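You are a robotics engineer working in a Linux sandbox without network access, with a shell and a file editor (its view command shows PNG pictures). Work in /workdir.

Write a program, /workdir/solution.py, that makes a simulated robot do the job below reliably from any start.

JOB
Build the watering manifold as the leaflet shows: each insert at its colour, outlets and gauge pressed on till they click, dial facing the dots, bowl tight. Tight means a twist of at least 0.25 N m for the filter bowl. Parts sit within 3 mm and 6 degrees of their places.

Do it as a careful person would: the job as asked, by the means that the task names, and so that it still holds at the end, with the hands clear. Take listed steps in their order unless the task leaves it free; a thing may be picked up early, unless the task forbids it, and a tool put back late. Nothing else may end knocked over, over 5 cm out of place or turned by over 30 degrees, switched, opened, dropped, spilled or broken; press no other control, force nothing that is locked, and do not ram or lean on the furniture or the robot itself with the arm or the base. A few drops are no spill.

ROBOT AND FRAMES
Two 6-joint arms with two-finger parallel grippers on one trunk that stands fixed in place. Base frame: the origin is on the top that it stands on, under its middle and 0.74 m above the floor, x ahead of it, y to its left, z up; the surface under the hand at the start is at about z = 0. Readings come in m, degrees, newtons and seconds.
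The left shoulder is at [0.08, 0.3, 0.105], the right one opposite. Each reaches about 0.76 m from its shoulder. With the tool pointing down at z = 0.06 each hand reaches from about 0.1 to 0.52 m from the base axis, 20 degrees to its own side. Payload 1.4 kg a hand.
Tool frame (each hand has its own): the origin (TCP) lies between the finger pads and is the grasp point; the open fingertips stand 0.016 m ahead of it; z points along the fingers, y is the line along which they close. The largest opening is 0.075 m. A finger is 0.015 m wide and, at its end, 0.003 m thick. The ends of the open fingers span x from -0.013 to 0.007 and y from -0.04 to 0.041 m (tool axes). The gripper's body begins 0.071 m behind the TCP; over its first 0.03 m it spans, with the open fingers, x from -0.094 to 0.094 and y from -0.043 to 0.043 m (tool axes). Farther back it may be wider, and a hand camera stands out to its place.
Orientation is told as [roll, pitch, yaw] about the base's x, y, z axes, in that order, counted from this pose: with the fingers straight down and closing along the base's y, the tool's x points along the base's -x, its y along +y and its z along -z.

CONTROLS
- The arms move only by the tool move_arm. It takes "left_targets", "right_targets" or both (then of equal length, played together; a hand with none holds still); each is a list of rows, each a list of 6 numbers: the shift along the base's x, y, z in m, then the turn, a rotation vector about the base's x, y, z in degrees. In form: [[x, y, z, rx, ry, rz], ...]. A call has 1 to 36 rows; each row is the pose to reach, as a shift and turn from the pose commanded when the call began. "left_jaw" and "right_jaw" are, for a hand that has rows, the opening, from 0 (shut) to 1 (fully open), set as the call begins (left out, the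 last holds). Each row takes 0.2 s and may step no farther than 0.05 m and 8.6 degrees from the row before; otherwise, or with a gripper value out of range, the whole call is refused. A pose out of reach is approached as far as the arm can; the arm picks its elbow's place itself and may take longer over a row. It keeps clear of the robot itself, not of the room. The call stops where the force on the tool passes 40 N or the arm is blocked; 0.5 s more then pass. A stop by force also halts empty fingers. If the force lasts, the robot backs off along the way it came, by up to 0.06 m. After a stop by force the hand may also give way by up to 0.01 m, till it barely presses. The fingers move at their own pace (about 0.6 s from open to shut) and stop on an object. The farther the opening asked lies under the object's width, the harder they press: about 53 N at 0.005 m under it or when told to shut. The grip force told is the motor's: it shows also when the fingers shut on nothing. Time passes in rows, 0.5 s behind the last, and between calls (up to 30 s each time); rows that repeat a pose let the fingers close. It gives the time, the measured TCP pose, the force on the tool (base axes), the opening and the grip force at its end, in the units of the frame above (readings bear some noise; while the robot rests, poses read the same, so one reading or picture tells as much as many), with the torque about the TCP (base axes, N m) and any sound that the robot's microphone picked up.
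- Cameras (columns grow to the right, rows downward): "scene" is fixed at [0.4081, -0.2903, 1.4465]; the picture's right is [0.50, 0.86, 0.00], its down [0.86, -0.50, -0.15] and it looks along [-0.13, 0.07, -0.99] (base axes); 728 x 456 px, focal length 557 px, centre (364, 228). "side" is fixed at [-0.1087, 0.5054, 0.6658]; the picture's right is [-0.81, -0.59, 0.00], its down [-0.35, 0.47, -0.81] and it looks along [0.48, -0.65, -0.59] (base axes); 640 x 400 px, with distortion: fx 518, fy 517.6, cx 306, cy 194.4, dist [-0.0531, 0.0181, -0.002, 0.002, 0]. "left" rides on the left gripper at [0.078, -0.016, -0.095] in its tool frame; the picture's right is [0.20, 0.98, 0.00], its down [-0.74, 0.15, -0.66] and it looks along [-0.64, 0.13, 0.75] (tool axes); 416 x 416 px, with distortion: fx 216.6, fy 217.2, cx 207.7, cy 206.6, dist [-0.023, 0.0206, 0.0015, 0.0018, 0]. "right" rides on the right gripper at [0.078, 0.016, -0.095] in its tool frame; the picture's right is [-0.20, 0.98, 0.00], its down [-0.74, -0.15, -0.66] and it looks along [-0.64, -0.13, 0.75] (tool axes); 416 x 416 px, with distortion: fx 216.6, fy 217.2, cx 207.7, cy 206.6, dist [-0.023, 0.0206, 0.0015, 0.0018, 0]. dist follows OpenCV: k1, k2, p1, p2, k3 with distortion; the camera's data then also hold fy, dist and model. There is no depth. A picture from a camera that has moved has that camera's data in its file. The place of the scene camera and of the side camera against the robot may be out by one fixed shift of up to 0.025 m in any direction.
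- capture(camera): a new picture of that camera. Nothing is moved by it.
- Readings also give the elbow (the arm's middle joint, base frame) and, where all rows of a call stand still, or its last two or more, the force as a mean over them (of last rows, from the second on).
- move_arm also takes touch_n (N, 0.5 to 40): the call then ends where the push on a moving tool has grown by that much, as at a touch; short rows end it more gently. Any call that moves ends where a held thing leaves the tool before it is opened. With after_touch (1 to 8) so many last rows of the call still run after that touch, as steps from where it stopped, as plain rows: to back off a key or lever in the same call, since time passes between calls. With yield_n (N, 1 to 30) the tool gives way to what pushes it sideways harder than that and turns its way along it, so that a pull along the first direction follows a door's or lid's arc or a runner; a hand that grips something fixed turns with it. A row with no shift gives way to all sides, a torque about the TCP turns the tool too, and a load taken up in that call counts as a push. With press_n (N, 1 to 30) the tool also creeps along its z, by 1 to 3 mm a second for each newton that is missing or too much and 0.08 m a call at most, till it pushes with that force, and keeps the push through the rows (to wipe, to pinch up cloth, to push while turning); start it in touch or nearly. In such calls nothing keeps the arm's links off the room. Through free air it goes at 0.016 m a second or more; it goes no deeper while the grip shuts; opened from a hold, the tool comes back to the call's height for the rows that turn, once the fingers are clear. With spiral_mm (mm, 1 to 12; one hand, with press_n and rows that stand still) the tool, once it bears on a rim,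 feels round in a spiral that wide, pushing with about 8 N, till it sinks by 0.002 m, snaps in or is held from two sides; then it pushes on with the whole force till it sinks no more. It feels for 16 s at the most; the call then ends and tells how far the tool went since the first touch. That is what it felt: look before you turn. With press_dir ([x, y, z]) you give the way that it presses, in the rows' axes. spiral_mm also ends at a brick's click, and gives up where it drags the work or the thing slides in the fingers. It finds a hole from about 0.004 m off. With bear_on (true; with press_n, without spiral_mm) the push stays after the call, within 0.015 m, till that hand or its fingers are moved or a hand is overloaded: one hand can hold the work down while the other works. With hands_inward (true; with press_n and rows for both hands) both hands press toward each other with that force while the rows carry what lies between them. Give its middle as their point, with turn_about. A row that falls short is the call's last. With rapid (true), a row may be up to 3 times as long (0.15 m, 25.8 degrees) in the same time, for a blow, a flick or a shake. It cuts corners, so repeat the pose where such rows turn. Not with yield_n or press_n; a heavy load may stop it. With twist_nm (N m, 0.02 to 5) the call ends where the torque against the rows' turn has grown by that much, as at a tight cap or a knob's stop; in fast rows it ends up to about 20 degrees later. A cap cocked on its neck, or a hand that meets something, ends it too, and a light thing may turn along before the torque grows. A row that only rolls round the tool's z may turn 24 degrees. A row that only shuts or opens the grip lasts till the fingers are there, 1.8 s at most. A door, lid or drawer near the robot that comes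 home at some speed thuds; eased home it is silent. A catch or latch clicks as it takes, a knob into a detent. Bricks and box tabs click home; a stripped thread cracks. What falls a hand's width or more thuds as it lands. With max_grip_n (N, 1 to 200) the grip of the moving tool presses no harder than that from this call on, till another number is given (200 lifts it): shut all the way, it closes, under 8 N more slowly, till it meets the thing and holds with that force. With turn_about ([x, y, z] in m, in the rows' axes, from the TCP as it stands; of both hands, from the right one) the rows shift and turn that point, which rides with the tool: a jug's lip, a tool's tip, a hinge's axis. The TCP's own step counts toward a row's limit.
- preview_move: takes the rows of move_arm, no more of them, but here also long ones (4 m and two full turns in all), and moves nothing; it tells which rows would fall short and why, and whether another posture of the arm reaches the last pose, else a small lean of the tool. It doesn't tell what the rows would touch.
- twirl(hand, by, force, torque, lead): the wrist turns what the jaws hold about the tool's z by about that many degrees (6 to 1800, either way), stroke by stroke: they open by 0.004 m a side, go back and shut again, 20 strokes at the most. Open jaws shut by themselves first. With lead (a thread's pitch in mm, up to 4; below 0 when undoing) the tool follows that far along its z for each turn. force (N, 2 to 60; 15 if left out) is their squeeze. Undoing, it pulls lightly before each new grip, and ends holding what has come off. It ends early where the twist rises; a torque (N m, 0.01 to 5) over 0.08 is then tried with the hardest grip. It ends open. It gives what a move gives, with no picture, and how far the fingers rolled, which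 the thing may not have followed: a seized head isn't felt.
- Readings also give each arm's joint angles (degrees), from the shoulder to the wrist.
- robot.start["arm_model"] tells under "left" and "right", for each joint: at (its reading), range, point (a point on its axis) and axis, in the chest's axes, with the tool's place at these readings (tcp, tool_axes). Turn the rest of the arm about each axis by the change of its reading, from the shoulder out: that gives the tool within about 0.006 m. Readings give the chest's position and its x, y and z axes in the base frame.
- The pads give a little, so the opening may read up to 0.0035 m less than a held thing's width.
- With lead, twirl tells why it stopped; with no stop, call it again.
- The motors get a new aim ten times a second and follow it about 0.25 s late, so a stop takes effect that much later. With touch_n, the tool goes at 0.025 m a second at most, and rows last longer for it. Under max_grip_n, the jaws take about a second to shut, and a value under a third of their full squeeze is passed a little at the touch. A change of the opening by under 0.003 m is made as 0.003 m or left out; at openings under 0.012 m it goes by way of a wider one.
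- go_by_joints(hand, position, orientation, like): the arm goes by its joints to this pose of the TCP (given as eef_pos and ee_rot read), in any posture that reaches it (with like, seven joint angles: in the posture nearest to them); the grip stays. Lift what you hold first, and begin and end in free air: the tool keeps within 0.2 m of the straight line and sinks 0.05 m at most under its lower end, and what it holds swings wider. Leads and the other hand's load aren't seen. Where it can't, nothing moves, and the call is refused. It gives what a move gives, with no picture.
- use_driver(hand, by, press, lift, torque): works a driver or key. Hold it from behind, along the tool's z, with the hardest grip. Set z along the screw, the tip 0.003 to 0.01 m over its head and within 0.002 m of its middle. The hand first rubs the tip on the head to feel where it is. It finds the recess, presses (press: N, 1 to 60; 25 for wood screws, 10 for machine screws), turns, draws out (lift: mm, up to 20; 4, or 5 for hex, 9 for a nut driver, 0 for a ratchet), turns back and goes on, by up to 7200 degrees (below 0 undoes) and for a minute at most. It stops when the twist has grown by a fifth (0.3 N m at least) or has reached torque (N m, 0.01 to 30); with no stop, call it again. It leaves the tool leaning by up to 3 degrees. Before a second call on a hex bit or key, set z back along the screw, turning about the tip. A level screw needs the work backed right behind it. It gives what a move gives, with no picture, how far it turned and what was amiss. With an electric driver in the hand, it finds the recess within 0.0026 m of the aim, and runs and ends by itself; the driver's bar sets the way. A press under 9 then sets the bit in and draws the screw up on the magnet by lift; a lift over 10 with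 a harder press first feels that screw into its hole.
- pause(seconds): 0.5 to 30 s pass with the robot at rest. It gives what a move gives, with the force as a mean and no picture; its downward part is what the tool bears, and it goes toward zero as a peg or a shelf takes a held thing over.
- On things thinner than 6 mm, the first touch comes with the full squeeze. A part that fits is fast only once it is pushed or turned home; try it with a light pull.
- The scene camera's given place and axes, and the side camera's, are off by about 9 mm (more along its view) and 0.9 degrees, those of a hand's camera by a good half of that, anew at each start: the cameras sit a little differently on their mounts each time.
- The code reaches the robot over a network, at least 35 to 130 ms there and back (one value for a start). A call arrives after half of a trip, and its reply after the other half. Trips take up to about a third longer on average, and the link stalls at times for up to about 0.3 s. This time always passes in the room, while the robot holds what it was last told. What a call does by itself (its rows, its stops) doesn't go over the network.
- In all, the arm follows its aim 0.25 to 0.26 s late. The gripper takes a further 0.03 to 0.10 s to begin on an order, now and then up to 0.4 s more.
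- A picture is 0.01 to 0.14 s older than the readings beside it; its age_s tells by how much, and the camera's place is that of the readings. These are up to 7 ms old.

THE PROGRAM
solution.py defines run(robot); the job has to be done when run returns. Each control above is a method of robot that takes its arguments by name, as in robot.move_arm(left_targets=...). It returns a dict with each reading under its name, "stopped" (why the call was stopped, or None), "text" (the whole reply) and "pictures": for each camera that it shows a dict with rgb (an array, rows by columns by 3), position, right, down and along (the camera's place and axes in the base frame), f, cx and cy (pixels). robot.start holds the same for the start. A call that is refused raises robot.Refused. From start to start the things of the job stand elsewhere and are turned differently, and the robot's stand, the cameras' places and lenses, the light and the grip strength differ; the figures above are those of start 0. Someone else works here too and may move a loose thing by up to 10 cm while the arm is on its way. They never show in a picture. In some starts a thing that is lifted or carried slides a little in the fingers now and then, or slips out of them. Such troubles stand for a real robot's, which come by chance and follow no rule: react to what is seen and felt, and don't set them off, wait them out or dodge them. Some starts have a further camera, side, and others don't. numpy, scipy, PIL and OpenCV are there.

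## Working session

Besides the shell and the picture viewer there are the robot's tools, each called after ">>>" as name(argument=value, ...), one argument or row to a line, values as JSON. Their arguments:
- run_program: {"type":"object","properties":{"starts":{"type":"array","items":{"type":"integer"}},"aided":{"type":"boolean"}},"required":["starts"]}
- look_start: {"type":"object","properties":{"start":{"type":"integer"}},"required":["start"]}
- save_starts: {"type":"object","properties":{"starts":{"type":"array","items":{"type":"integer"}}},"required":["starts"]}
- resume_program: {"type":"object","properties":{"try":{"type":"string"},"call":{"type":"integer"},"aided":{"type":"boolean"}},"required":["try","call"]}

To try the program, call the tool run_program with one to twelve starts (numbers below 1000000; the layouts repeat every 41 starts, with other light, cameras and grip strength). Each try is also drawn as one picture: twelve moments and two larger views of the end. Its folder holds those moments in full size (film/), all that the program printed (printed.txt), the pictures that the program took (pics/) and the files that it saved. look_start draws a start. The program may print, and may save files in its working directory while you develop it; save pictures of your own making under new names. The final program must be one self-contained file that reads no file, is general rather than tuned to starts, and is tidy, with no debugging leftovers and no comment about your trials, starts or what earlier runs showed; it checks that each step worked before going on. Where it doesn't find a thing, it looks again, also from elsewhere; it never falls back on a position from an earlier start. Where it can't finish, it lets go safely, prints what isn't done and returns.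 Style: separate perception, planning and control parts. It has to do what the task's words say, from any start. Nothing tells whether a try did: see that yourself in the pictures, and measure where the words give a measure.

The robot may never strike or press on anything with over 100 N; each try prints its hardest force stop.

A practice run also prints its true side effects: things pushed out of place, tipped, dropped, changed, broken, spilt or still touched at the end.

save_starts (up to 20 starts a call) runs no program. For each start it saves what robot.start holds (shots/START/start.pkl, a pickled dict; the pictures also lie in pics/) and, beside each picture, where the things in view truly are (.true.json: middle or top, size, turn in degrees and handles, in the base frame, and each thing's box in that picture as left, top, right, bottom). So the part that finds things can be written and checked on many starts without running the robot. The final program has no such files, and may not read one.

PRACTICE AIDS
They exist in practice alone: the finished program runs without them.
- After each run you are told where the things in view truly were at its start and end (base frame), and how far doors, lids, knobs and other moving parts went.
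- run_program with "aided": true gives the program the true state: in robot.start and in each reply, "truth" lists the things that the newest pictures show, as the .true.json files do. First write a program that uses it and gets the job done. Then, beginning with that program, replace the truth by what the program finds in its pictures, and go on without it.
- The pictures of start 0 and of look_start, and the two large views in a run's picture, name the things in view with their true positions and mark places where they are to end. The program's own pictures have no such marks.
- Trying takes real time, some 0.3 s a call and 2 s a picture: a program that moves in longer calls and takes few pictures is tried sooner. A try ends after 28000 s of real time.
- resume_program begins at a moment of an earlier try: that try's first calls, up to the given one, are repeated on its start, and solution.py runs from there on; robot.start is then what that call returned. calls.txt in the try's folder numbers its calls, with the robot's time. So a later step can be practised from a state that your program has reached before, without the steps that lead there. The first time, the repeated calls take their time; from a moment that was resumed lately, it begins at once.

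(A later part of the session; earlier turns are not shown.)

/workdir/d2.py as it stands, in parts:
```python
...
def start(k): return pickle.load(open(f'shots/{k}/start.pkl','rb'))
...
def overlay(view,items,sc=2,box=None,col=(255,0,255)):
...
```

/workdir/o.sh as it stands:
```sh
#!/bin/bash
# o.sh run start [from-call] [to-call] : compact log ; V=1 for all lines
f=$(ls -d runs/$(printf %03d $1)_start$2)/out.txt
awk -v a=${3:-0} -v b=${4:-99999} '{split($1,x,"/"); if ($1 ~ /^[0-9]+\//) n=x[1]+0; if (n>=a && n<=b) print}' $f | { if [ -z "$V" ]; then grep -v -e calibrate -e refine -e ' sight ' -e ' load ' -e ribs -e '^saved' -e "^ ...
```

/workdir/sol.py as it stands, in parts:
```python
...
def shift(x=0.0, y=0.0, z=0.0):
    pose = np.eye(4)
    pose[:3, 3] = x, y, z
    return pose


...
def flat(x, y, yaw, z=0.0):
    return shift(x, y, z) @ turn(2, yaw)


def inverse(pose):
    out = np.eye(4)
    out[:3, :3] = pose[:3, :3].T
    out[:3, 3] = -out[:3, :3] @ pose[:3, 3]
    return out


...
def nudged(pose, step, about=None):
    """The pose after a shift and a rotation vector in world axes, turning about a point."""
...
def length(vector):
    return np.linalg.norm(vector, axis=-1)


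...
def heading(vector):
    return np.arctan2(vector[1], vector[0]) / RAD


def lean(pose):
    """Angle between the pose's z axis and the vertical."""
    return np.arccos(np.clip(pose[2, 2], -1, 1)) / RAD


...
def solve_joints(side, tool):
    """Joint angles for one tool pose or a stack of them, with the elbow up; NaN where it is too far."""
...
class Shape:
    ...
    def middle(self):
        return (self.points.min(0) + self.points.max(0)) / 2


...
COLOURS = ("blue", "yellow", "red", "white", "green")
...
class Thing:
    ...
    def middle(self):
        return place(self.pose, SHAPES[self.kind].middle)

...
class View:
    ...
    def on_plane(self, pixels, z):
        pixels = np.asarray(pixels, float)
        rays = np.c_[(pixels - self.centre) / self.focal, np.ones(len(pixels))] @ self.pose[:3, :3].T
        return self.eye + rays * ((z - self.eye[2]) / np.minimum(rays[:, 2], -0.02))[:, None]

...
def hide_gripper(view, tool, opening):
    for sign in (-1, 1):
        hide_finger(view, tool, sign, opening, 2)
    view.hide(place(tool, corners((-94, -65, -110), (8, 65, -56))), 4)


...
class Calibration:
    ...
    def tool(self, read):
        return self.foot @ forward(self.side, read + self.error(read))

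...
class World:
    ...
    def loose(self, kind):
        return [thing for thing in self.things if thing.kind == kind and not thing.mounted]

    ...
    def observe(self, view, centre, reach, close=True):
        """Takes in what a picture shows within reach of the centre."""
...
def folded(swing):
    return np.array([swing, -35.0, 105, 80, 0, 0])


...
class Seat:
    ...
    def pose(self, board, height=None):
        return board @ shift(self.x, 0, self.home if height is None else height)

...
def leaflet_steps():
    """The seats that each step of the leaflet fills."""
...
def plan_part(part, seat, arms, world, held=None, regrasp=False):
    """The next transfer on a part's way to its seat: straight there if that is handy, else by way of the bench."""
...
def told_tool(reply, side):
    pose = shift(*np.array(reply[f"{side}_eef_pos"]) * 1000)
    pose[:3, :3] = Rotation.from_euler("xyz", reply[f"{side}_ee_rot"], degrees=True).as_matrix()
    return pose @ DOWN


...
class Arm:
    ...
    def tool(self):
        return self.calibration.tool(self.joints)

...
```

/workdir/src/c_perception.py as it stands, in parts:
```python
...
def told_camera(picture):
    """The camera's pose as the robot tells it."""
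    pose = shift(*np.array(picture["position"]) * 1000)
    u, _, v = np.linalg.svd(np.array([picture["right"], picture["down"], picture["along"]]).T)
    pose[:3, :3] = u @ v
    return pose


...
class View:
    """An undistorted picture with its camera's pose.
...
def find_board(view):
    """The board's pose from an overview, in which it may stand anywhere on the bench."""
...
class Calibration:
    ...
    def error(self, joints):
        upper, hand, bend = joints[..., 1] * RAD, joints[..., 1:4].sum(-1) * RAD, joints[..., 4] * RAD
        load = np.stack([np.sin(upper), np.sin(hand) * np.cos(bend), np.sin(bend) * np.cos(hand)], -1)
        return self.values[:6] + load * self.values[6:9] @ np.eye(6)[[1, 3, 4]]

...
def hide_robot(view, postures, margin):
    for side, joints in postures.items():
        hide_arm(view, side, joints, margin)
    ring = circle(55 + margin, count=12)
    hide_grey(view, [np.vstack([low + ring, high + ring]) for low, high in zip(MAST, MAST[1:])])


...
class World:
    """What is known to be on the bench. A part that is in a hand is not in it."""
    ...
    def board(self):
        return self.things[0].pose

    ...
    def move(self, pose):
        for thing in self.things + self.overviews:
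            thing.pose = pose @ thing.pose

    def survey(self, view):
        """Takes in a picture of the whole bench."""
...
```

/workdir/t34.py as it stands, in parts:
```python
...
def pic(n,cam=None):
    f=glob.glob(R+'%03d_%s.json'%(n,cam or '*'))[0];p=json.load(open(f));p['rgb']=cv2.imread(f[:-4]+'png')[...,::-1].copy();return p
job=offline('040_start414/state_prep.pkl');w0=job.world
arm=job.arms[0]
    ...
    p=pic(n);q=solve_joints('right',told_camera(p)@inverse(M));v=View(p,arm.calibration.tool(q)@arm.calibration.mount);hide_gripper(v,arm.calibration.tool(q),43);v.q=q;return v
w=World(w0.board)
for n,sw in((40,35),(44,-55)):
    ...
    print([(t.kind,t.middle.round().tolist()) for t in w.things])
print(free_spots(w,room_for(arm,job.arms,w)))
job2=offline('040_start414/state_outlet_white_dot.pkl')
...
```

```bash
cd /workdir && cat > t36.py <<'E'
exec(open('t34.py').read().split("w=World(w0.board)")[0].replace("    print([","    ([") )
S=start(4);rng=np.random.default_rng(0)
for trial in range(3):
  w=None
  for n,sw in((1,None),(40,35),(44,-55)):
    p=pic(n);v=View(p,told_camera(p));seen=find_board(v).pose
    if w is None: w=World(flat(*seen[:2,3],heading(seen[:,0])))
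    elif n==40: w.move(w0.board@inverse(w.board))
    v.pose=w.board@inverse(seen)@v.pose
    post={s:solve_joints(s,told_tool(S,s)) for s in('left','right')} if sw is None else {'right':folded(sw)+arm.calibration.error(folded(sw)),'left':folded(20)}
    hide_robot(v,{k:q+rng.normal(size=6)*.3*(trial>0) for k,q in post.items()},20);w.survey(v)
    print(n,[(t.kind,t.middle.round().astype(int).tolist()) for t in w.things if min(length(t.middle-o.middle) for o in w0.things+[Thing(t.kind,shift(9e3))] if o.kind==t.kind)>(22 if n==1 else 8)])
    if trial==0: cv2.imwrite('v/s%d.png'%n,overlay(v,[(t.shape,t.pose) for t in w.things],1.4))
cv2.imwrite('v/a.png',np.vstack([cv2.imread('v/s%d.png'%n) for n in(1,44)]))
E
./py t36.py; grep -n "^TELLTALES" -B3 -A16 src/c_perception.py
```

```text
1 [('board', [360, -206, 30]), ('leaflet', [717, -153, 130]), ('case', [486, 319, 57]), ('hose', [497, -729, 31]), ('strip', [468, -344, 9]), ('holder', [472, -135, 11]), ('bowl', [577, 133, 25]), ('gauge', [494, -14, 10]), ('outlet', [466, -563, 15]), ('ring', [472, 113, 11]), ('outlet', [534, -494, 15]), ('outlet', [396, -448, 15]), ('outlet', [265, -492, 15]), ('yellow', [588, -240, 14]), ('red', [538, -420, 14]), ('blue', [602, -305, 14]), ('screen', [205, -6, 35]), ('white', [437, -281, 14]), ('green', [561, -316, 14])]
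40 []
44 []
1 [('board', [360, -206, 30]), ('leaflet', [717, -153, 130]), ('case', [486, 319, 57]), ('hose', [498, -729, 31]), ('strip', [468, -344, 9]), ('holder', [472, -135, 11]), ('bowl', [577, 133, 25]), ('gauge', [494, -14, 10]), ('outlet', [466, -563, 15]), ('ring', [472, 113, 11]), ('outlet', [534, -494, 15]), ('outlet', [396, -448, 15]), ('outlet', [265, -492, 15]), ('yellow', [588, -240, 14]), ('red', [538, -420, 14]), ('blue', [602, -305, 14]), ('screen', [205, -6, 35]), ('white', [437, -281, 14]), ('green', [561, -316, 14])]
40 []
44 []
1 [('board', [360, -206, 30]), ('leaflet', [717, -153, 130]), ('case', [486, 319, 57]), ('hose', [497, -729, 31]), ('strip', [468, -344, 9]), ('holder', [472, -135, 11]), ('bowl', [577, 133, 25]), ('gauge', [494, -14, 10]), ('outlet', [466, -563, 15]), ('ring', [472, 113, 11]), ('outlet', [534, -494, 15]), ('outlet', [396, -448, 15]), ('outlet', [265, -492, 15]), ('yellow', [588, -240, 14]), ('red', [538, -420, 14]), ('blue', [602, -305, 14]), ('screen', [205, -6, 35]), ('white', [437, -281, 14]), ('green', [561, -316, 14])]
40 []
44 []
657-              "dark": ("dark", "steel"), "orange": ("orange", "red", "brass"), "red": ("red", "orange")}
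658-
659-# For each kind: the materials that give it away, the size of their patch, and the agreement that it needs.
660:TELLTALES = {
661-    "strip": (("wood",), 70, 1.0), "holder": (("wood",), 45, 1.0), "rest": (("wood",), 36, 1.0),
662-    "bowl": (("blue",), 50, 1.5), "ring": (("red",), 70, 1.2), "screen": (("orange",), 24, 0.8),
663-    "gauge": (("steel", "white", "brass"), 36, 0.6), "outlet": (("glass", "dark"), 28, 0.5),
664-    **{colour: ((colour,), 14, 1.0) for colour in COLOURS},
665-}
666-
667-
668-def blobs(view, kind, area, count):
669-    """The likeliest points, just over the bench, for a thing of this kind."""
670-    materials, size, _ = TELLTALES[kind]
671-    (x0, y0), (x1, y1) = area
672-    grid = np.dstack(np.meshgrid(np.arange(x0, x1, size / 6), np.arange(y0, y1, size / 6), 18))
673-    evidence = np.max([view.evidence(material) for material in materials], axis=0)
674-    strength = sample(np.maximum(evidence, -0.5) * view.fresh, view.project(grid), 0)
675-    strength = strength * ((grid - view.eye) @ view.pose[:3, 2] > 40)
676-    strength = cv2.GaussianBlur(strength, (0, 0), 1.8) - cv2.GaussianBlur(np.maximum(strength, 0), (0, 0), 6)
```

```bash
cd /workdir && cat > t35.py <<'E'
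exec(open('t34.py').read().split("print(free_spots")[0].replace("    print([","    ([") )
import copy
w1=w;rng=np.random.default_rng(int(sys.argv[1]))
def hand(n,op,j):
    p=pic(n);q=solve_joints('right',told_camera(p)@inverse(M));T=nudged(arm.calibration.tool(q),j);v=View(p,T@arm.calibration.mount);hide_gripper(v,T,op);return v
steps=leaflet_steps()
for trial in range(3):
    w=copy.copy(w1);w.things=[copy.copy(t) for t in w1.things];oi=0
    for n,k in ((49,'blue'),(54,'blue'),(105,'yellow'),(109,'yellow'),(168,'red'),(171,'red'),(216,'white'),(220,'white'),(264,'green'),(269,'green'),(313,'outlet'),(368,'outlet'),(415,'outlet'),(488,'outlet'),(557,'outlet'),(562,'outlet')):
        v=hand(n,75 if n<60 else 30 if n<320 else 43,rng.normal(size=6)*(.7,.7,.7,.2,.2,.2));c=v.on_plane([v.centre+(0.03*216,-0.36*216)],14)[0]
        near=min(w.loose(k),key=lambda t:length(t.middle-c));w.observe(v,near.middle,170)
        ex=[(t.kind,t.middle.round().tolist(),round(lean(t.pose)),round(t.share,2)) for t in w.things if not t.mounted and min(length(t.middle-o.middle) for o in w0.things+[Thing(t.kind,shift(9e3))] if o.kind==t.kind)>12]
        o=min(w.loose('outlet'),key=lambda t:length(t.middle-(504,-485,15)))
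        tr=plan_part(o,steps[1][min(oi,4)],job.arms,w) if n>300 else None
        if ex or n>300:print(trial,n,ex,o.middle,round(lean(o.pose)),round(heading(o.pose[:,2])),tr and (round(tr.cost,1),tr.chain))
        if n in(54,109,171,220,269,313,368,415,488):
            t=min(w.loose(k),key=lambda t:length(t.middle-near.middle));t.mounted=True
            t.pose=(steps[0][list(COLOURS).index(k)] if k!='outlet' else steps[1][oi]).pose(w.board);oi+=k=='outlet'
E
./py t35.py 1 > /tmp/a1 & ./py t35.py 2 > /tmp/a2; wait; cat /tmp/a1 /tmp/a2
```

```text
0 313 [] [ 505.01 -487.51   14.86] 90 -159 (np.float64(3.8), [('r', 40, 0)])
0 368 [] [ 505.01 -487.51   14.86] 90 -159 (np.float64(5.8), [('r', 40, 0)])
0 415 [] [ 505.01 -487.51   14.86] 90 -159 (np.float64(5.8), [('r', 40, 0)])
0 488 [] [ 505.42 -489.48   14.79] 90 -160 (np.float64(4.9), [('r', 40, 0)])
0 557 [] [ 505.97 -485.31   14.67] 90 -161 (np.float64(3.6), [('r', 40, 0)])
0 562 [] [ 504.71 -487.64   14.68] 90 -161 (np.float64(3.6), [('r', 40, 0)])
1 313 [] [ 505.82 -486.     14.93] 90 -158 (np.float64(3.8), [('r', 40, 0)])
1 368 [] [ 505.82 -486.     14.93] 90 -158 (np.float64(5.8), [('r', 40, 0)])
1 415 [] [ 505.82 -486.     14.93] 90 -158 (np.float64(5.8), [('r', 40, 0)])
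1 488 [] [ 502.99 -487.73   14.77] 90 -160 (np.float64(4.9), [('r', 40, 0)])
1 557 [] [ 505.7  -485.17   14.68] 90 -161 (np.float64(3.6), [('r', 40, 0)])
1 562 [] [ 503.19 -487.3    14.67] 90 -161 (np.float64(3.6), [('r', 40, 0)])
2 269 [('gauge', [512.0, -478.0, 20.0], 60, np.float64(0.66))] [ 503.1  -483.84   14.93] 90 -158 None
2 313 [('gauge', [512.0, -478.0, 20.0], 60, np.float64(0.66))] [ 503.1  -483.84   14.93] 90 -158 None
2 368 [('gauge', [512.0, -478.0, 20.0], 60, np.float64(0.66))] [ 503.1  -483.84   14.93] 90 -158 None
2 415 [('gauge', [512.0, -478.0, 20.0], 60, np.float64(0.66))] [ 503.1  -483.84   14.93] 90 -158 None
2 488 [('gauge', [512.0, -478.0, 20.0], 60, np.float64(0.66))] [ 500.56 -488.     15.6 ] 88 -161 None
2 557 [('gauge', [512.0, -478.0, 20.0], 60, np.float64(0.66))] [ 506.03 -485.64   14.63] 90 -161 None
2 562 [('gauge', [512.0, -478.0, 20.0], 60, np.float64(0.66))] [ 502.36 -486.46   16.18] 86 -162 None
0 269 [('gauge', [515.0, -491.0, 18.0], 65, np.float64(0.64))] [ 503.37 -489.07   14.81] 90 -160 None
0 313 [('gauge', [515.0, -491.0, 18.0], 65, np.float64(0.64))] [ 503.37 -489.07   14.81] 90 -160 None
0 368 [('gauge', [515.0, -491.0, 18.0], 65, np.float64(0.64))] [ 503.37 -489.07   14.81] 90 -160 None
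0 415 [('gauge', [515.0, -491.0, 18.0], 65, np.float64(0.64))] [ 503.37 -489.07   14.81] 90 -160 None
0 488 [('gauge', [515.0, -491.0, 18.0], 65, np.float64(0.64))] [ 504.03 -488.5    14.76] 90 -160 None
0 557 [('gauge', [515.0, -491.0, 18.0], 65, np.float64(0.64))] [ 504.75 -485.94   14.66] 90 -161 None
0 562 [('gauge', [515.0, -491.0, 18.0], 65, np.float64(0.64))] [ 505.4  -488.44   14.68] 90 -161 None
1 269 [('gauge', [514.0, -482.0, 18.0], 62, np.float64(0.63))] [ 502.94 -484.35   14.88] 90 -157 None
1 313 [('gauge', [514.0, -482.0, 18.0], 62, np.float64(0.63))] [ 502.94 -484.35   14.88] 90 -157 None
1 368 [('gauge', [514.0, -482.0, 18.0], 62, np.float64(0.63))] [ 502.94 -484.35   14.88] 90 -157 None
1 415 [('gauge', [514.0, -482.0, 18.0], 62, np.float64(0.63))] [ 502.94 -484.35   14.88] 90 -157 None
1 488 [('gauge', [514.0, -482.0, 18.0], 62, np.float64(0.63))] [ 504.66 -487.7    14.76] 90 -160 None
1 557 [('gauge', [514.0, -482.0, 18.0], 62, np.float64(0.63))] [ 506.03 -486.44   14.67] 90 -161 None
1 562 [('gauge', [514.0, -482.0, 18.0], 62, np.float64(0.63))] [ 504.95 -488.53   14.68] 90 -161 None
2 269 [('gauge', [513.0, -479.0, 20.0], 60, np.float64(0.66))] [ 503.53 -485.09   14.92] 90 -158 None
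2 313 [('gauge', [513.0, -479.0, 20.0], 60, np.float64(0.66))] [ 503.53 -485.09   14.92] 90 -158 None
2 368 [('gauge', [513.0, -479.0, 20.0], 60, np.float64(0.66))] [ 503.53 -485.09   14.92] 90 -158 None
2 415 [('gauge', [513.0, -479.0, 20.0], 60, np.float64(0.66))] [ 503.53 -485.09   14.92] 90 -158 None
2 488 [('gauge', [513.0, -479.0, 20.0], 60, np.float64(0.66))] [ 503.02 -488.54   14.77] 90 -160 None
2 557 [('gauge', [513.0, -479.0, 20.0], 60, np.float64(0.66))] [ 506.05 -486.42   14.73] 90 -161 None
2 562 [('gauge', [513.0, -479.0, 20.0], 60, np.float64(0.66))] [ 503.72 -488.95   16.04] 87 -162 None
```

```bash
cd /workdir && sed -n 600,772p src/c_perception.py; sed -n 850,971p src/c_perception.py
```

```text
def hide_surroundings(view, board):
    """Leaves out what lies beyond the work area."""
    rows, columns = np.nonzero(view.fresh)
    view.fresh[rows, columns] = within_work_area(board, view.on_plane(np.c_[columns, rows], 20)) > 0


# ----- Finding the things on the bench. -----

def find_large(view, kind, board):
    """The leaflet behind the board, or the tool case or the hose beside it; None if it isn't seen."""
    shape = SHAPES[kind]
    ahead, reach, yaws, least = {"leaflet": (220, 280, range(-30, 31, 10), 30000), "hose": (0, 620, [0], 8000),
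                                 "case": (0, 720, range(0, 180, 10), 20000)}[kind]
    _, pose = match(view, shape, [board @ flat(0, ahead, yaw) for yaw in yaws], reach, 10)[0]
    score, pose = match(view, shape, [pose @ turn(2, yaw) for yaw in range(-6, 7, 2)], 30, 4)[0]
    if score < least:
        return None
    return Thing(kind, fit_shape(view, shape, pose, spread((10, 10, 0.1), (0.01, 0.01, 3))).pose)


def outline(view, points, margin):
    """A mask of a convex thing and of what lies within margin mm around it."""
    pad = circle(1.5 + margin * view.focal[0] / length(points.mean(0) - view.eye), count=8)[:, :2]
    covered = np.zeros(view.open.shape, np.uint8)
    fill_hull(covered, (view.project(points)[:, None] + pad).reshape(-1, 2), 1)
    return covered > 0


def grown(mask):
    return cv2.dilate(mask.astype(np.uint8), np.ones((2, 2))) > 0


def explain_leaflet(view, leaflet, margin):
    """Hides the printed sheet and its foot, but for its lowest strip, in front of which a part may show."""
    sheet, half = leaflet.pose @ turn(0, LEAFLET_SLOPE), LEAFLET_HALF + margin
    view.hide(place(sheet, corners((-half, 45, 0), (half, LEAFLET_TALL + margin, 0))))
    view.hide(place(leaflet.pose, corners((-half, 60, 0), (half, 200, 0))))
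    printed = (view.evidence("white") > view.evidence("steel") + 1) | (view.evidence("wood") > -0.3)
    view.fresh[outline(view, leaflet.points, margin) & grown(printed)] = 0


def explain(view, thing, margin):
    """Marks the pixels on and around a known thing that have its colours."""
    if thing.kind == "leaflet" and view.in_front(thing.points).any():
        explain_leaflet(view, thing, margin)
    elif view.in_front(thing.middle)[0]:
        for piece in visible_pieces(thing.shape, thing.pose, view.eye):
            if piece.material in MATERIALS:
                names = LOOKALIKES.get(piece.material, [piece.material])
                alike = np.max([view.evidence(name) for name in names], axis=0) > -0.3
                view.fresh[outline(view, place(thing.pose, piece.points), margin) & grown(alike)] = 0


LOOKALIKES = {"glass": ("glass", "white", "steel"), "steel": ("steel", "white", "glass", "dark"),
              "white": ("white", "steel"), "brass": ("brass", "yellow", "orange"), "paint": ("paint", "green"),
              "dark": ("dark", "steel"), "orange": ("orange", "red", "brass"), "red": ("red", "orange")}

# For each kind: the materials that give it away, the size of their patch, and the agreement that it needs.
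TELLTALES = {
    "strip": (("wood",), 70, 1.0), "holder": (("wood",), 45, 1.0), "rest": (("wood",), 36, 1.0),
    "bowl": (("blue",), 50, 1.5), "ring": (("red",), 70, 1.2), "screen": (("orange",), 24, 0.8),
    "gauge": (("steel", "white", "brass"), 36, 0.6), "outlet": (("glass", "dark"), 28, 0.5),
    **{colour: ((colour,), 14, 1.0) for colour in COLOURS},
}


def blobs(view, kind, area, count):
    """The likeliest points, just over the bench, for a thing of this kind."""
    materials, size, _ = TELLTALES[kind]
    (x0, y0), (x1, y1) = area
    grid = np.dstack(np.meshgrid(np.arange(x0, x1, size / 6), np.arange(y0, y1, size / 6), 18))
    evidence = np.max([view.evidence(material) for material in materials], axis=0)
    strength = sample(np.maximum(evidence, -0.5) * view.fresh, view.project(grid), 0)
    strength = strength * ((grid - view.eye) @ view.pose[:3, 2] > 40)
    strength = cv2.GaussianBlur(strength, (0, 0), 1.8) - cv2.GaussianBlur(np.maximum(strength, 0), (0, 0), 6)
    peaks = (strength >= cv2.dilate(strength, np.ones((9, 9), np.uint8))) & (strength > 0.15)
    return grid[peaks][np.argsort(-strength[peaks])[:count]]


@functools.lru_cache(maxsize=None)
def stances(kind):
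    """The ways in which a thing rests on a level top, each with how likely it is."""
    if kind not in PARTS or kind == "ring":
        return [(turn(2, yaw), 1) for yaw in range(0, {"strip": 180, "holder": 90}.get(kind, 1), 6)]
    yaws, tall = range(0, 360, 20), 2 * SHAPES[kind].middle[2]
    ways = [(turn(2, yaw), 1) for yaw in (yaws if kind == "gauge" else [0])]
    ways += [(lying(kind, 0, 0, yaw, 0, flip), 0.8 if kind in COLOURS else 1)
             for yaw in yaws for flip in range(1 + (kind == "gauge"))]
    if kind in (*COLOURS, "bowl"):
        ways.append((shift(z=tall) @ turn(0, 180), 0.5))
    if kind in COLOURS:
        ways += [(shift(z=3) @ turn(2, yaw) @ turn(1, 40), 0.6) for yaw in range(0, 360, 30)]
    if kind == "gauge":
        ways += [(shift(z=4.3) @ turn(2, yaw) @ turn(1, 67), 0.9) for yaw in yaws]
    return ways


def tops_under(point, things, margin):
    """The heights of the flat wooden tops that lie under a point, and of the bench if it shows there."""
    tops, bare = [], True
    for thing in things:
        if thing.kind in ("board", "strip", "holder"):
            solid = thing.solids[0]
            outside = (np.abs(place(inverse(solid.pose), point)) - solid.half)[:2].max()
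            tops += [2 * solid.half[2]] * int(outside < margin)
            bare &= outside > -margin
    return tops + [0.0] * int(bare)


def sockets(kind, things):
    """The points at which a part's foot stands in the thing that is made for it."""
    points = []
    for thing in things:
        if thing.kind == "strip" and kind in COLOURS:
            points += [place(thing.pose, (x, 0, STRIP_FLOOR)) for x in range(-96, 97, 3)]
        if thing.kind == "holder" and kind == "gauge":
            points.append(place(thing.pose, (0, 0, HOLDER_FLOOR)))
    return points


def rests_on_wood(view, point):
    """Whether the ring's wooden rest shows in the middle of a ring near the point."""
    return sample(view.evidence("wood"), view.project(point + np.vstack([circle(4), circle(9)]))).mean() > 0


@dataclass
class Sighting:
    thing: Thing
    score: float


def sight_thing(view, kind, point, things):
    """Readings of a thing of this kind that shows near the point: one for each stance, the best first."""
    size = length(np.ptp(SHAPES[kind].points, axis=0))
    pixel = length(view.eye - point) / view.focal[0]
    cell, reach = max(size / 36, 0.7 * pixel), 6 + size / (3 if kind == "strip" else 4)
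    levels = [(z, False) for z in tops_under(point, things, 30)] if kind in PARTS else [(0.0, False)]
    if kind == "ring" and rests_on_wood(view, point):
        levels = [(RING_REST, False)]
    holes = [hole for hole in sockets(kind, things) if length((hole - point)[:2]) < 45]
    levels += [(hole[2], True) for hole in holes[:1]]
    best = {}
    for z, sunk in levels:
        shape = Thing(kind, np.eye(4), sunk).shape
        ways = [(shift(z=z) @ pose, likely) for pose, likely in stances(kind) if not sunk or lean(pose) < 1]
        middles = [place(pose, shape.middle) for pose, _ in ways]
        poses = [shift(*view.on_plane(view.project([point]), middle[2])[0] - middle) @ pose
                 for middle, (pose, _) in zip(middles, ways)]
        for (score, pose), (_, likely) in zip(match(view, shape, poses, reach, cell, False), ways):
            thing, stance = Thing(kind, pose, sunk), (z, sunk, round(lean(pose)))
            if sunk:
                fits = min(length(hole - pose[:3, 3]) for hole in holes) < 3 + 1.5 * pixel
            else:
                fits = kind not in PARTS or z in (RING_REST, *tops_under(thing.middle, things, pixel))
            score *= (likely * (1.1 if sunk or z == RING_REST else 0.85 if z else 1)) ** min(pixel / 2, 1)
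            if fits and score > (best[stance].score if stance in best else 0):
                best[stance] = Sighting(thing, score)
    sightings = sorted(best.values(), key=lambda seen: -seen.score)
    sightings = [seen for seen in sightings[:4 if pixel < SHARP else 1] if seen.score > 0.5 * sightings[0].score]
    for thing in (seen.thing for seen in sightings if len(stances(kind)) > 1):
        turned = [nudged(thing.pose, (0, 0, 0, 0, 0, yaw), thing.middle) for yaw in (0, -3, 3, -6, 6, -9, 9)]
        thing.pose = match(view, thing.shape, turned, 2 * cell, cell)[0][1]
    return sightings


def sight_again(view, thing):
    """A reading of a thing in about the pose that it was known to have."""
    score, pose = match(view, thing.shape, [thing.pose], 8, 1)[0]
    return Sighting(Thing(thing.kind, pose, thing.sunk), score)


        ribbing.append(np.r_[bends[shown[2:] & shown[:-2]], 0].mean())
    trace("   ribs", ribbing[0], ribbing[1])  #DBG
    return pose if ribbing[1] > ribbing[0] else pose @ shift(z=77) @ turn(0, 180)


def facing(view, pose):
    """How squarely the camera looks at a gauge's dial (1) or at its back (-1)."""
    return -unit(place(inverse(pose), view.eye) - (0, 0, 45))[1]


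def dial_as_seen(view, pose):
    """A gauge's pose, turned about if the face that shows is printed but was taken for the back, or the reverse."""
    side = np.sign(facing(view, pose))
    across, up = np.meshgrid(*[np.arange(-20, 20.1, 0.8)] * 2)
    pixels = view.project(place(pose, np.dstack(np.broadcast_arrays(across, -10 * side, 45 + up))))
    brightness = cv2.GaussianBlur(np.log(sample(view.rgb, pixels).mean(2) + 10), (0, 0), 1)
    inner = (np.hypot(across, up) < 13) & (sample(view.open, pixels, 0) > 0.99)
    printing = np.r_[np.abs(brightness - cv2.GaussianBlur(brightness, (0, 0), 2))[inner], 0].mean()
    trace("   dial", facing(view, pose), printing)  #DBG
    return pose if (printing > 0.015) == (side > 0) else pose @ turn(2, 180)


def fit_propped(view, shape, pose, floor):
    """Fits a thing that may be tipped in any way, with its lowest point at the floor's height."""
    sight = place(pose, shape.middle) - view.eye
    for reach in (5, 4, 3, 2, 2, 2):
        rise = floor - place(pose, shape.points)[:, 2].min()
        fit = fit_shape(view, shape, shift(*sight * rise / sight[2]) @ pose, PROPPED, reaches=(reach,))
        pose = fit.pose
    return fit


def fit_resting(view, shape, pose, props):
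    """Fits a thing as it rests by itself or, if that is plainly better, as it leans on one of the props."""
    level = fit_shape(view, shape, pose, RESTING, reaches=(4, 3, 2, 2))
    if not 0.25 < level.share < 0.8 or props.gaps(place(level.pose, shape.points)).min() > 5:
        return level
    floor, middle = place(pose, shape.points)[:, 2].min(), place(level.pose, shape.middle)
    tips = [np.zeros(3), *(20 * sign * np.cross(UP, level.pose[:3, 2]) for sign in (1, -1) if level.share < 0.62)]
    propped = max((fit_propped(view, shape, nudged(level.pose, np.r_[0, 0, 0, tip], middle), floor) for tip in tips),
                  key=lambda fit: fit.share)
    return propped if propped.share > level.share + 0.12 and propped.share > 0.55 else level


def refine(view, thing, known):
    """Fits a thing to the edges of a close picture. False if they don't bear it out."""
    fit = fit_shape(view, thing.shape, thing.pose, RESTING, reaches=(4, 3, 2))
    if thing.kind == "bowl":
        fit.pose = ribs_uppermost(view, fit.pose)
    if thing.kind == "gauge" and abs(facing(view, fit.pose)) > 0.4:
        fit.pose = dial_as_seen(view, fit.pose)
    if thing.kind in PARTS:
        props = Room([solid for other in known if length(other.middle - thing.middle) > 15 or other.kind != thing.kind
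                      for solid in other.solids])
        fit = fit_resting(view, thing.shape, fit.pose, props)
    trace("   refine", thing.kind, thing.middle, "lean", lean(thing.pose).round(), lean(fit.pose).round(), thing.sunk, fit.support, fit.share)  #DBG
    thing.pose, thing.share = fit.pose, fit.share
    return fit.share > 0.4 and fit.support > 12


def refit(view, shape, pose, prior, starts, poor=0.7, good=0.0):
    """Fits a thing that is expected at the pose. If the fit's share is poor, it tries the steps from there.

    Even then the thing stays where it was expected in all that the picture doesn't tell.
    """
    fit = fit_shape(view, shape, pose, prior, reaches=(5, 3, 2, 2))
    if fit.share < poor:
        others = [fit_shape(view, shape, nudged(pose, step, place(pose, shape.middle)), prior, reaches=(5, 3, 2))
                  for step in starts]
        other = max(others, key=lambda candidate: candidate.support)
        other = fit_shape(view, shape, other.pose, prior / 9, reaches=(2, 2, 2), expected=pose)
        fit = other if other.support > 1.2 * fit.support + 4 and other.share > good else fit
    return fit


def sight_load(view, shape, tool, hold, in_doubt):
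    """Where a part is between the fingers, in which it may have slid or tipped."""
    steps = itertools.product((-5, 0, 5), (-4, 0, 4, 8), (-14, 0, 14))
    starts = [np.r_[tool[:3, :3] @ (x, 0, z), tool[:3, 1] * tip] for x, z, tip in steps]
    return refit(view, shape, tool @ hold, spread((1.2, 0.4, 1.2), (1, 2, 1), tool), starts, 0.8 if in_doubt else 0.5, 0.55)


def sight_placed(view, part):
    """Where a part is that was last seen resting near its pose."""
    starts = [np.r_[x, y, 0, 0, 0, 0] for x in (-5, 0, 5) for y in (-5, 0, 5)]
    tipping = 3 if is_propped(part) else 0.7
    return refit(view, part.shape, part.pose, spread((3, 3, 1.2), (tipping, tipping, 4)), starts)


def bears_out(view, part, fit):
    """Whether both the edges and the colours show the part where it was fitted."""
    trace("   agreement", agreement(view, part.shape, fit.pose))  #DBG
    return fit.share > 0.3 and fit.support > 15 and agreement(view, part.shape, fit.pose)[0] > -0.3


def cross_check(view, thing):
    """Gives a thing that one of its readings which a picture from another side bears out best."""
    def merit(reading):
        fit = sight_placed(view, reading)
        apart = length(gap(reading.pose, fit.pose, reading.shape.middle)[:3])
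        trace("   cross", reading.middle, lean(reading.pose).round(), reading.sunk, reading.share, fit.share, apart)  #DBG
        return reading.share + fit.share - apart / 12 - oddness(reading)

    best = max(thing.rivals, key=merit)
    thing.pose, thing.sunk = best.pose, best.sunk


def sight_seated(view, kind, home):
    """Where a part is that was put into its seat, in which it may stand too high, or turned."""
    shape = Thing(kind, home, kind in PEGS).shape
    starts = [np.r_[0, 0, z, 0, 0, yaw] for z in (0, -4, 4, 8, 12) for yaw in range(0, 180 if kind == "gauge" else 1, 22)]
    fit = refit(view, shape, home, spread((0.5, 0.5, 6), (2, 2, 30)), starts)
    if kind == "gauge":
        local = inverse(home) @ fit.pose
        upright = fit_shape(view, shape, home @ flat(0, 0, heading(local[:, 0]), local[2, 3]),
                            spread((0.7, 0.7, 6), (0.4, 0.4, 30)), reaches=(4, 3, 2, 2))
        fit = upright if upright.share > fit.share - 0.12 else fit
        if abs(facing(view, fit.pose)) > 0.4:
            fit.pose = dial_as_seen(view, fit.pose)
    return fit
```

```bash
cd /workdir && sed -n 95,218p src/b_models.py; sed -n 118,168p src/a_geometry.py
```

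```text
    top = BOARD_HIGH[2]
    shape = Shape().block("wood", BOARD_LOW, BOARD_HIGH)
    for colour, x in zip(COLOURS, PORT_X):
        shape.face(colour, circle(DOT_RADIUS, top, x=x, y=DOT_Y))
    shape.block("dark", (-254, -BODY_HALF, top), (120, BODY_HALF, BODY_TOP))
    shape.drum("dark", HEAD_RADIUS, top, BODY_TOP, x=HEAD_X)
    shape.block("brass", (-282, -10, 16), (-254, 10, 37))
    shape.drum("dark", 18.5, BODY_TOP, NECK_TOP, x=HEAD_X)
    shape.drum("brass", 11, BODY_TOP, GAUGE_PORT_TOP, x=GAUGE_X)
    for x in PORT_X:
        shape.drum("dark", 10.5, BODY_TOP, PORT_TOP, x=x)
    return shape


def insert_shape(colour):
    return Shape().drum(colour, 5.2, 0, 12.2, 1.1).drum(colour, 8.5, 12.2, 28, 0.7)


def gauge_shape():
    """The dial faces -y."""
    shape = Shape().drum("brass", 4.8, 0, 13.3, 0.8).block("brass", (-7, -7, 13.3), (7, 7, 24))
    dial = shift(z=45) @ turn(0, 90)
    shape.pieces.append(Piece("case", place(dial, Shape().drum("case", 21.8, -10, 10, 1.2).points), 45))
    shape.solids.append(Solid(dial, np.array([22.0, 22, 10]), True))
    shape.face("white", place(dial, circle(19.8, 10.4)), (0, -1, 0))
    return shape.face("back", place(dial, circle(21.4, -9.5)), (0, 1, 0))


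def leaflet_shape():
    """A sheet that leans back from its lower edge, which runs along x."""
    sheet = turn(0, LEAFLET_SLOPE)
    points = place(sheet, corners((-LEAFLET_HALF, 0, 0), (LEAFLET_HALF, LEAFLET_TALL, 0)))
    solid = Solid(sheet @ shift(0, LEAFLET_TALL / 2, -40), np.array([LEAFLET_HALF, LEAFLET_TALL / 2, 40]))
    return Shape([Piece("white", points, 0)], [solid])


def case_shape():
    shape = Shape().block("paint", (-172, -77, 0), (172, 77, 115))
    shape.solids.append(Solid(shift(z=130), np.array([60.0, 10, 15])))
    return shape


LEAFLET_HALF, LEAFLET_TALL, LEAFLET_SLOPE = 210.0, 300.0, 60.0
BOARD = board_shape()
SHAPES = {
    "board": BOARD,
    **{colour: insert_shape(colour) for colour in COLOURS},
    "outlet": Shape().drum("glass", 14.75, 0, 34.4, 1.5).drum("dark", 14.9, 34.4, 36.2, 0.5)
                     .drum("dark", 3.2, 36.2, 54, 0.8),
    "ring": Shape().drum("red", 28, 0, 6).face("hollow", circle(20, 6)),
    "screen": Shape().drum("orange", 12, 0, 21).drum("mesh", 11.7, 21, 50).drum("orange", 12, 50, 70),
    "bowl": Shape().drum("blue", 25.5, 0, 18.5).drum("blue", 24.5, 18.5, 69.5).drum("blue", 23, 64, 77, 2.8),
    "gauge": gauge_shape(),
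    "rest": Shape().drum("wood", 23, 0, 8).face("wood", circle(16, 11)),
    "strip": Shape().block("wood", (-110, -20, 0), (110, 20, 18)),
    "holder": Shape().block("wood", (-25, -25, 0), (25, 25, 22)),
    "case": case_shape(),
    "leaflet": leaflet_shape(),
    "hose": Shape().drum("dark", 107, 0, 63).face("hollow", circle(80, 32)),
}

STRIP_FLOOR, HOLDER_FLOOR, RING_REST = 6.0, 9.0, 8.0
MAST = np.linspace((0, 0, 0), (-125, 0, 640), 9)
WORK_AREA = np.array([(-620.0, -600), (520, 440)])      # in the board's frame; walls may stand past its high ends
BENCH_EDGE = -40.0                                      # x behind the robot's feet
LARGE = ("leaflet", "case", "hose")
PEGS = (*COLOURS, "screen", "gauge")        # parts that go into a hole
PARTS = {**dict.fromkeys(COLOURS, 1), "outlet": 5, "ring": 1, "screen": 1, "bowl": 1, "gauge": 1}


@dataclass(eq=False)
class Thing:
    kind: str
    pose: np.ndarray
    sunk: bool = False          # its stem is in a hole
    mounted: bool = False
    grain: float = 1.0          # size of a pixel on it when it was last seen
    share: float = 0.0          # of its edges that were found then
    rivals: tuple = ()          # all readings that the picture allowed then

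    @property
    def shape(self):
        """What can be seen of it."""
        return Shape(SHAPES[self.kind].pieces[1:], SHAPES[self.kind].solids) if self.sunk else SHAPES[self.kind]

    @property
    def middle(self):
        return place(self.pose, SHAPES[self.kind].middle)

    @property
    def points(self):
        return place(self.pose, SHAPES[self.kind].points)

    @property
    def solids(self):
        return [Solid(self.pose @ solid.pose, solid.half, solid.is_round) for solid in self.shape.solids]


def lying(kind, x, y, yaw, z=0.0, flip=False):
    """A part on its side, with its middle over (x, y) and its top end toward yaw; a gauge dial up, or flipped."""
    shape = SHAPES[kind]
    rise = shape.points[:, 1].max()
    return flat(x, y, yaw, z + rise) @ turn(1, 90) @ turn(2, 90 if flip else -90) @ shift(z=-shape.middle[2])


# ----- A finger, in the tool frame; its thickness counts outward from the pad. -----

FINGER_TIP, FINGER_FRONT = 16.0, 5.0
FINGER_Z = np.array([16, 14, 10, 0, -10, -20, -30, -40, -47, -62])
FINGER_THICK = np.array([2.6, 3.0, 3.7, 5.49, 7.21, 11.22, 15.44, 19.62, 22.5, 23.0])
FINGER_BACK = np.array([-4.0, -6.4, -11.1, -21.88, -30.59, -39.42, -48.21, -57.0, -75.0, -94.0])
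FULL_OPENING = 75.0


def pad_recess(z):
    return -0.54 + 0.06 * (FINGER_TIP - z)


def finger_points(sign, opening, rows):
    """Corners of the stretch of one finger between the given rows of its profile."""
    z, back, thick = FINGER_Z[rows], FINGER_BACK[rows], FINGER_THICK[rows]
    points = np.vstack([np.c_[x + 0 * z, y, z] for x in (FINGER_FRONT, back) for y in (pad_recess(z), thick)])
    points[:, 1] = sign * (points[:, 1] + opening / 2)
    return points

DOWN = np.diag([-1.0, 1.0, -1.0, 1.0])
ARM_BASE = {"left": np.array([60.0, 300.0, 105.0]), "right": np.array([60.0, -300.0, 105.0])}
JOINT_AXIS = (2, 1, 1, 1, 0, 2)
JOINT_AT = ((0, 0, 0), (20, 0, 0), (0, 0, 264), (-60, 0, 245), (0, 0, 74), (0, 0, 0))
TCP_AT = np.array([44.0, 0.0, 166.3])
JOINT_LOW = np.array([-148.0, -88, 2, -88, -88, -118])
JOINT_HIGH = np.array([148.0, 118, 149, 88, 88, 118])      # a tighter elbow brings the hand too near the shoulder


def hand_pose(point, yaw, pitch=0.0):
    """Fingers down, turned by yaw; a positive pitch raises the hand's camera."""
    return flat(point[0], point[1], yaw, point[2]) @ DOWN @ turn(1, pitch)


def link_poses(side, joints):
    """Poses of the six links and, last, of the tool."""
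    pose, poses = shift(*ARM_BASE[side]), []
    for axis, at, angle in zip(JOINT_AXIS, JOINT_AT, joints):
        step = turn(axis, angle)
        step[:3, 3] = at
        pose = pose @ step
        poses.append(pose)
    return poses + [pose @ shift(*TCP_AT)]


def forward(side, joints):
    return link_poses(side, joints)[-1]


def solve_joints(side, tool):
    """Joint angles for one tool pose or a stack of them, with the elbow up; NaN where it is too far."""
    wrist = tool[..., :3, 3] - tool[..., :3, :3] @ TCP_AT - ARM_BASE[side]
    swing = np.arctan2(wrist[..., 1], wrist[..., 0])
    across = np.cos(swing)[..., None] * tool[..., 1, :3] - np.sin(swing)[..., None] * tool[..., 0, :3]
    outward = np.cos(swing) * tool[..., 0, 2] + np.sin(swing) * tool[..., 1, 2]
    pitch = np.arctan2(outward, tool[..., 2, 2]) % (2 * np.pi)
    bend, roll = -np.arcsin(np.clip(across[..., 2], -1, 1)), np.arctan2(across[..., 0], across[..., 1])
    upper, fore, hand = JOINT_AT[2][2], length(JOINT_AT[3]), JOINT_AT[4][2]
    out = length(wrist[..., :2]) - JOINT_AT[1][0] - hand * np.sin(pitch)
    high = wrist[..., 2] - hand * np.cos(pitch)
    cosine = (out ** 2 + high ** 2 - upper ** 2 - fore ** 2) / (2 * upper * fore)
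    fold = np.arccos(np.where(np.abs(cosine) <= 1, cosine, np.nan))
    shoulder = np.arctan2(out, high) - np.arctan2(fore * np.sin(fold), upper + fore * cosine)
    elbow = fold + np.arctan2(-JOINT_AT[3][0], JOINT_AT[3][2])
    return np.stack([swing, shoulder, elbow, pitch - shoulder - elbow, bend, roll], -1) / RAD


def joint_margin(joints):
    """Degrees left to the nearest joint's end; negative where there is no such posture."""
    return np.nan_to_num(np.minimum(joints - JOINT_LOW, JOINT_HIGH - joints).min(-1), nan=-90)
```

```bash
cd /workdir
sh o.sh 040 429 745 800 | cut -c1-230; echo; sh o.sh 040 431 860 1321 | cut -c1-200 | head -120
```

```text
ls: cannot access 'runs/032_start429': No such file or directory
awk: fatal: cannot open file `/out.txt' for reading: No such file or directory
ls: cannot access 'runs/032_start431': No such file or directory
awk: fatal: cannot open file `/out.txt' for reading: No such file or directory
```

```bash
cd /workdir && cat o.sh; sh o.sh 40 429 745 800 | cut -c1-230; echo; sh o.sh 40 431 860 1321 | cut -c1-200 | grep -v " turn \|push\|sight\|load" | head -120
```

```text
#!/bin/bash
# o.sh run start [from-call] [to-call] : compact log ; V=1 for all lines
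f=$(ls -d runs/$(printf %03d $1)_start$2)/out.txt
awk -v a=${3:-0} -v b=${4:-99999} '{split($1,x,"/"); if ($1 ~ /^[0-9]+\//) n=x[1]+0; if (n>=a && n<=b) print}' $f | { if [ -z "$V" ]; then grep -v -e calibrate -e refine -e ' sight ' -e ' load ' -e ribs -e '^saved' -e "^\[(" -e aligned -e 'push [15]0\? ' ; else cat; fi; } | sed -e 's/  */ /g' -e 's/\[ /[/g' -e 's/ \]/]/g' -e 's/-0\. /0 /g' -e 's/\. / /g'| cut -c1-${W:-170}
745/1082s turn 194 0.3 48.8 13.2 [-2.9 -1.9 -0.7]
747/1083s turn 192 0.37 48.5 21.7 [-1.4 -0.9 -0.7]
748/1084s turn 191 0.36 48.5 21.7 [-1.6 -1.2 0.6]
749/1085s turn 189 0.4 48.2 20.8 [-0.7 0.2 0.1]
750/1086s turn 188 0.26 48.2 20.3 [-1.3 -0.7 0.]
751/1088s turn 186 0.35 47.9 21.7 [-4.2 -0.7 0.6]
752/1088s turn 185 0.52 47.9 21.8 [-3.6 -3.2 0.1]
754/1090s turn 183 0.75 47.5 34.1 [-5 -3.7 0.3]
759/1095s verify filter bowl [0.3 0 0.1 0.3 -0.5 -1.6] 152 0.879 ((screen [342 -155 77.] 0 -178) (ring [342 -155 45.] 0 -135) (bowl [342 -155 87.] 0 -74))
759/1095s agreement (2.598615 1.0167109)
759/1095s ===== gauge
763/1105s dial -0.969 0.003161702
763/1105s dial -0.969 0.0031428102
763/1105s fetch [527.4 -271.5 9.5] 89.9 17.2 ((r 70 90) (r -58 0) (r -24 0)) [-43.3 0 25.4] 57
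768/1116s pregrasp [-0.3 0.6 -0.5 1.6 0.5 -0.5] 78 0.624
768/1116s agreement (2.9490962 1.005009)
772/1120s reached [0 0.] [-0.3 0.1 1.5 -0.1 -0.1 0.2] [-3.5 0.6 0.3]
773/1121s gripped 43.2
776/1124s deliver 17 ((r 68 90) (r -58 0) (r -24 0))
 # 777 move_arm {'stopped': 'stopped in row 4 (right hand): the held thing left the tool; the commanded pose is now the measured one'}
gauge: the right arm was stopped in row 4 (right hand): the held thing left the tool; the commanded pose is now the measured one
777/1129s SETBACK the right arm was stopped in row 4 (right hand): the held thing left the tool; the commanded pose is now the measured one 
789/1153s dial -0.948 0.0033737228
789/1153s fetch [546.9 -228.7 9.4] 89.9 17.1 ((r 70 90) (r -58 0) (r -24 0)) [-43.3 0 25.4] 57
794/1168s pregrasp [0.6 1.8 -1.2 -0.6 0.1 -0.9] 93.3 0.785
794/1168s agreement (2.8760395 1.0036259)

877/1291s verify filter bowl [-0.2 0.6 -1.6 0.2 0.8 -0.8] 151 0.893 ((screen [342 -55 77.] 0 -84) (ring [342 -55 45.] 0 -90) (bowl [342 -55 87.] 0 -63))
877/1291s agreement (2.7553005 1.0172497)
877/1291s ===== gauge
883/1304s dial 0.695 0.044434533
883/1304s dial 0.69 0.03821071
883/1304s dial 0.696 0.044467714
883/1304s fetch [393.2 -30 33.3] 0.0383 14.2 ((r -12 0) (r -24 0)) [8.4 0 54.] 27
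887/1316s pregrasp [0 0 0 0 0 0.] 0 0
887/1316s agreement (0.0 0.0)
gauge: it isn't where it was seen
887/1316s SETBACK it isn't where it was seen 
891/1327s dial 0.512 0.035064995
891/1327s dial 0.509 0.030783126
891/1327s dial 0.8 0.031497996
891/1327s dial 0.512 0.035030894
891/1327s dial 0.512 0.035030894
891/1327s fetch [392.3 -30.4 33.4] 10.3 11.5 ((r -12 0) (r -24 0)) [8.4 0 54.] 33
895/1333s pregrasp [0 0 0 0 0 0.] 0 0
895/1333s agreement (0.0 0.0)
902/1340s reached [0 0.] [1 -0.4 0.2 -0.3 0.2 0.] [2.7 1.1 0.3]
903/1341s gripped 19.1
907/1345s deliver 8.18 ((r -11 0) (r -24 0))
921/1360s feel 1.5 [1.2 -2 13.7] [-0.2 -0.4 6.7]
923/1364s feel 2.5 [0.9 -2.2 13.7] [-1.3 -0.3 5.1]
925/1368s feel 3.5 [0.5 -2.6 13.6] [-1.6 -1.9 4.6]
927/1371s lowered [0.3 -2.5 13.7] [1.1 0.2 8.7]
930/1373s fastened [0.7 -1.8 14.]
gauge: it doesn't go in
930/1373s SETBACK it doesn't go in 
934/1377s deliver 8.22 ((r -13 0) (r -24 0))
949/1390s feel 1.5 [-0.6 -1.8 14.] [1.4 0.4 6.8]
951/1394s feel 2.5 [-0.4 -1.6 14.] [0.4 0.4 7.]
953/1398s feel 3.5 [-0.9 -2 13.8] [-1.7 -0.8 5.8]
955/1401s lowered [-0.8 -1.9 13.8] [0.5 -0.8 9.2]
958/1403s fastened [-1.2 -0.8 14.2]
gauge: it doesn't go in
958/1403s SETBACK it doesn't go in 
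962/1407s deliver 8.2 ((r -12 0) (r -24 0))
978/1421s feel 1.5 [-1.3 0.4 14.] [1 1 5.5]
980/1425s feel 2.5 [-1.6 0 13.9] [0.1 0.9 6.3]
982/1428s feel 3.5 [-1.8 0 14.] [-0.4 0.7 6.1]
984/1432s lowered [-2.4 -0.4 13.9] [0.1 0.1 7.7]
987/1434s fastened [-1.2 0 14.2]
gauge: it doesn't go in
987/1434s SETBACK it doesn't go in 
1001/1458s set down [2.7 0.8 3.4 0.1 -1.1 -0.1] [0.5 -1 -1.1]
1006/1464s dial -0.989 0.035511773
1009/1470s dial -0.643 0.041176703
1009/1470s dial -0.645 0.0049411166
1009/1470s dial -0.65 0.044162344
1009/1470s dial -0.643 0.004975666
1009/1470s fetch [327.8 -546.4 17.3] 66.9 8.76 ((r -34 0) (r 0 0)) [24.2 0 47.3] 33
1014/1478s pregrasp [0.1 -0.7 -3.6 2.7 2.1 -0.3] 96 0.828
1014/1478s agreement (2.058442 0.9983878)
1017/1482s reached [0 0.] [0.2 0.3 -0.7 0.2 0.1 -0.1] [1 -2.3 -0.2]
1018/1483s gripped 19.1
1021/1485s deliver 8.63 ((r -34 0) (r 0 0))
1039/1506s feel 1.5 [-0.6 1.1 13.7] [-3 -1.3 4.9]
1041/1509s feel 2.5 [-1.8 3.2 13.4] [-1.9 -1.7 3.7]
1043/1513s feel 3.5 [-1.6 3.7 13.6] [-0.5 -0.5 6.7]
1045/1517s lowered [-3.4 5.9 13.6] [0.1 -0.3 4.4]
1048/1518s fastened [-4.1 6.7 14.2]
gauge: it doesn't go in
1048/1518s SETBACK it doesn't go in 
1052/1522s deliver 8.73 ((r -36 0) (r 0 0))
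1070/1538s feel 1.5 [0.3 -0.7 13.] [-2.1 -1.2 7.2]
1072/1542s feel 2.5 [0.3 -1 12.8] [-2.3 -0.8 7.7]
1074/1545s feel 3.5 [0.6 -0.9 12.8] [-3.2 -0.3 9.1]
1076/1549s lowered [1.5 -0.5 12.3] [-5.3 -0.2 10.7]
1079/1551s fastened [0.9 -0.3 12.8]
gauge: it doesn't go in
1079/1551s SETBACK it doesn't go in 
1083/1555s deliver 8.63 ((r -34 0) (r 0 0))
1102/1572s feel 1.5 [-0.3 1 13.5] [-1.8 -2.1 6.1]
1104/1575s feel 2.5 [0.2 1.3 13.5] [-2.3 -0.5 6.4]
1106/1579s feel 3.5 [0.4 0.2 12.1] [-1.2 -1.9 8.6]
1108/1582s lowered [0.8 -0.2 2.6] [-3.2 -1.5 8.6]
1111/1584s fastened [0 -1.6 3.7]
1113/1587s fetch [342 -117.8 78.3] 0 3.27 ((r 0 0)) [-1 0 55.] 33
1117/1592s pregrasp [-1.6 2.4 0 -0.5 0 -2.8] 59 0.663
1117/1592s agreement (2.146405 1.0313061)
1122/1597s reached [0 0.] [0 -0.8 -1.6 -0.1 0.3 -0.] [-0.6 -0.6 -2.3]
1123/1598s gripped 19.1
 # 1132 move_arm {'heard': 'snap'}
1140/1619s dial 0.749 0.0039144186
1140/1619s verify gauge [0 -0.1 2.2 0 -0.1 -178.7] 82 0.612 ((gauge [342 -120 79.] 0 91))
1140/1619s agreement (2.6717963 1.010825)
1143/1623s dial 0.615 0.004450434
1143/1623s verify gauge [0.1 0.1 1.5 -0.1 -0.2 -177.9] 82 0.631 ((gauge [342 -120 79.] 0 91))
1143/1623s agreement (2.5224314 1.0119731)
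1143/1623s fetch [342.3 -117.7 78.8] 0.126 8.35 ((r -24 0) (r 0 0)) [17.3 0 51.1] 33
1148/1630s pregrasp [-1.5 -6.7 3.8 0 -0.8 -2.2] 41.9 0.423
1148/1630s agreement (1.760076 1.0158305)
1151/1633s reached [0 0.] [-0.1 0.6 0.6 0 0 0.1] [-1.1 -0.4 0.3]
1152/1634s gripped 19.3
 # 1156 move_arm {'heard': 'pop'}
1159/1642s deliver 8.16 ((r -27 0) (r 0 0))
1178/1660s feel 1.5 [1.3 -2.3 8.9] [-0.3 0.6 5.6]
1180/1664s feel 2.5 [0.8 -2.4 8.4] [-1.6 -1.1 5.]
1182/1667s feel 3.5 [1.4 -2.4 8.] [-2.7 -0.8 5.]
1184/1671s lowered [1.1 -3.1 7.1] [-2.2 -1.5 5.9]
1187/1673s fastened [1.7 -4 8.9]
gauge: it doesn't go in
1187/1673s SETBACK it doesn't go in 
1191/1676s deliver 7.95 ((r -23 0) (r 0 0))
1208/1692s lowered [2 -5.3 7.3] [-1.6 0.2 6.8]
1211/1694s fastened [2.4 -5.9 8.3]
gauge: it doesn't go in
1211/1694s SETBACK it doesn't go in 
1215/1698s deliver 7.95 ((r -23 0) (r 0 0))
1234/1715s lowered [0.6 -3.7 7.4] [-0.4 0.2 8.6]
1237/1717s fastened [2.2 -5.8 8.9]
gauge: it doesn't go in
1237/1717s SETBACK it doesn't go in 
1249/1740s set down [3.2 1.3 3.5 0.4 -1.3 -0.1] [-0.8 -0.1 -0.8]
1254/1748s dial -0.958 0.018316282
1257/1753s dial 0.625 0.051635914
1257/1753s dial -0.667 0.039265286
1257/1753s dial 0.626 0.051722433
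1257/1753s fetch [331.7 -541 17.] 66.8 8.78 ((r -34 0) (r 0 0)) [24.2 0 47.3] 33
```

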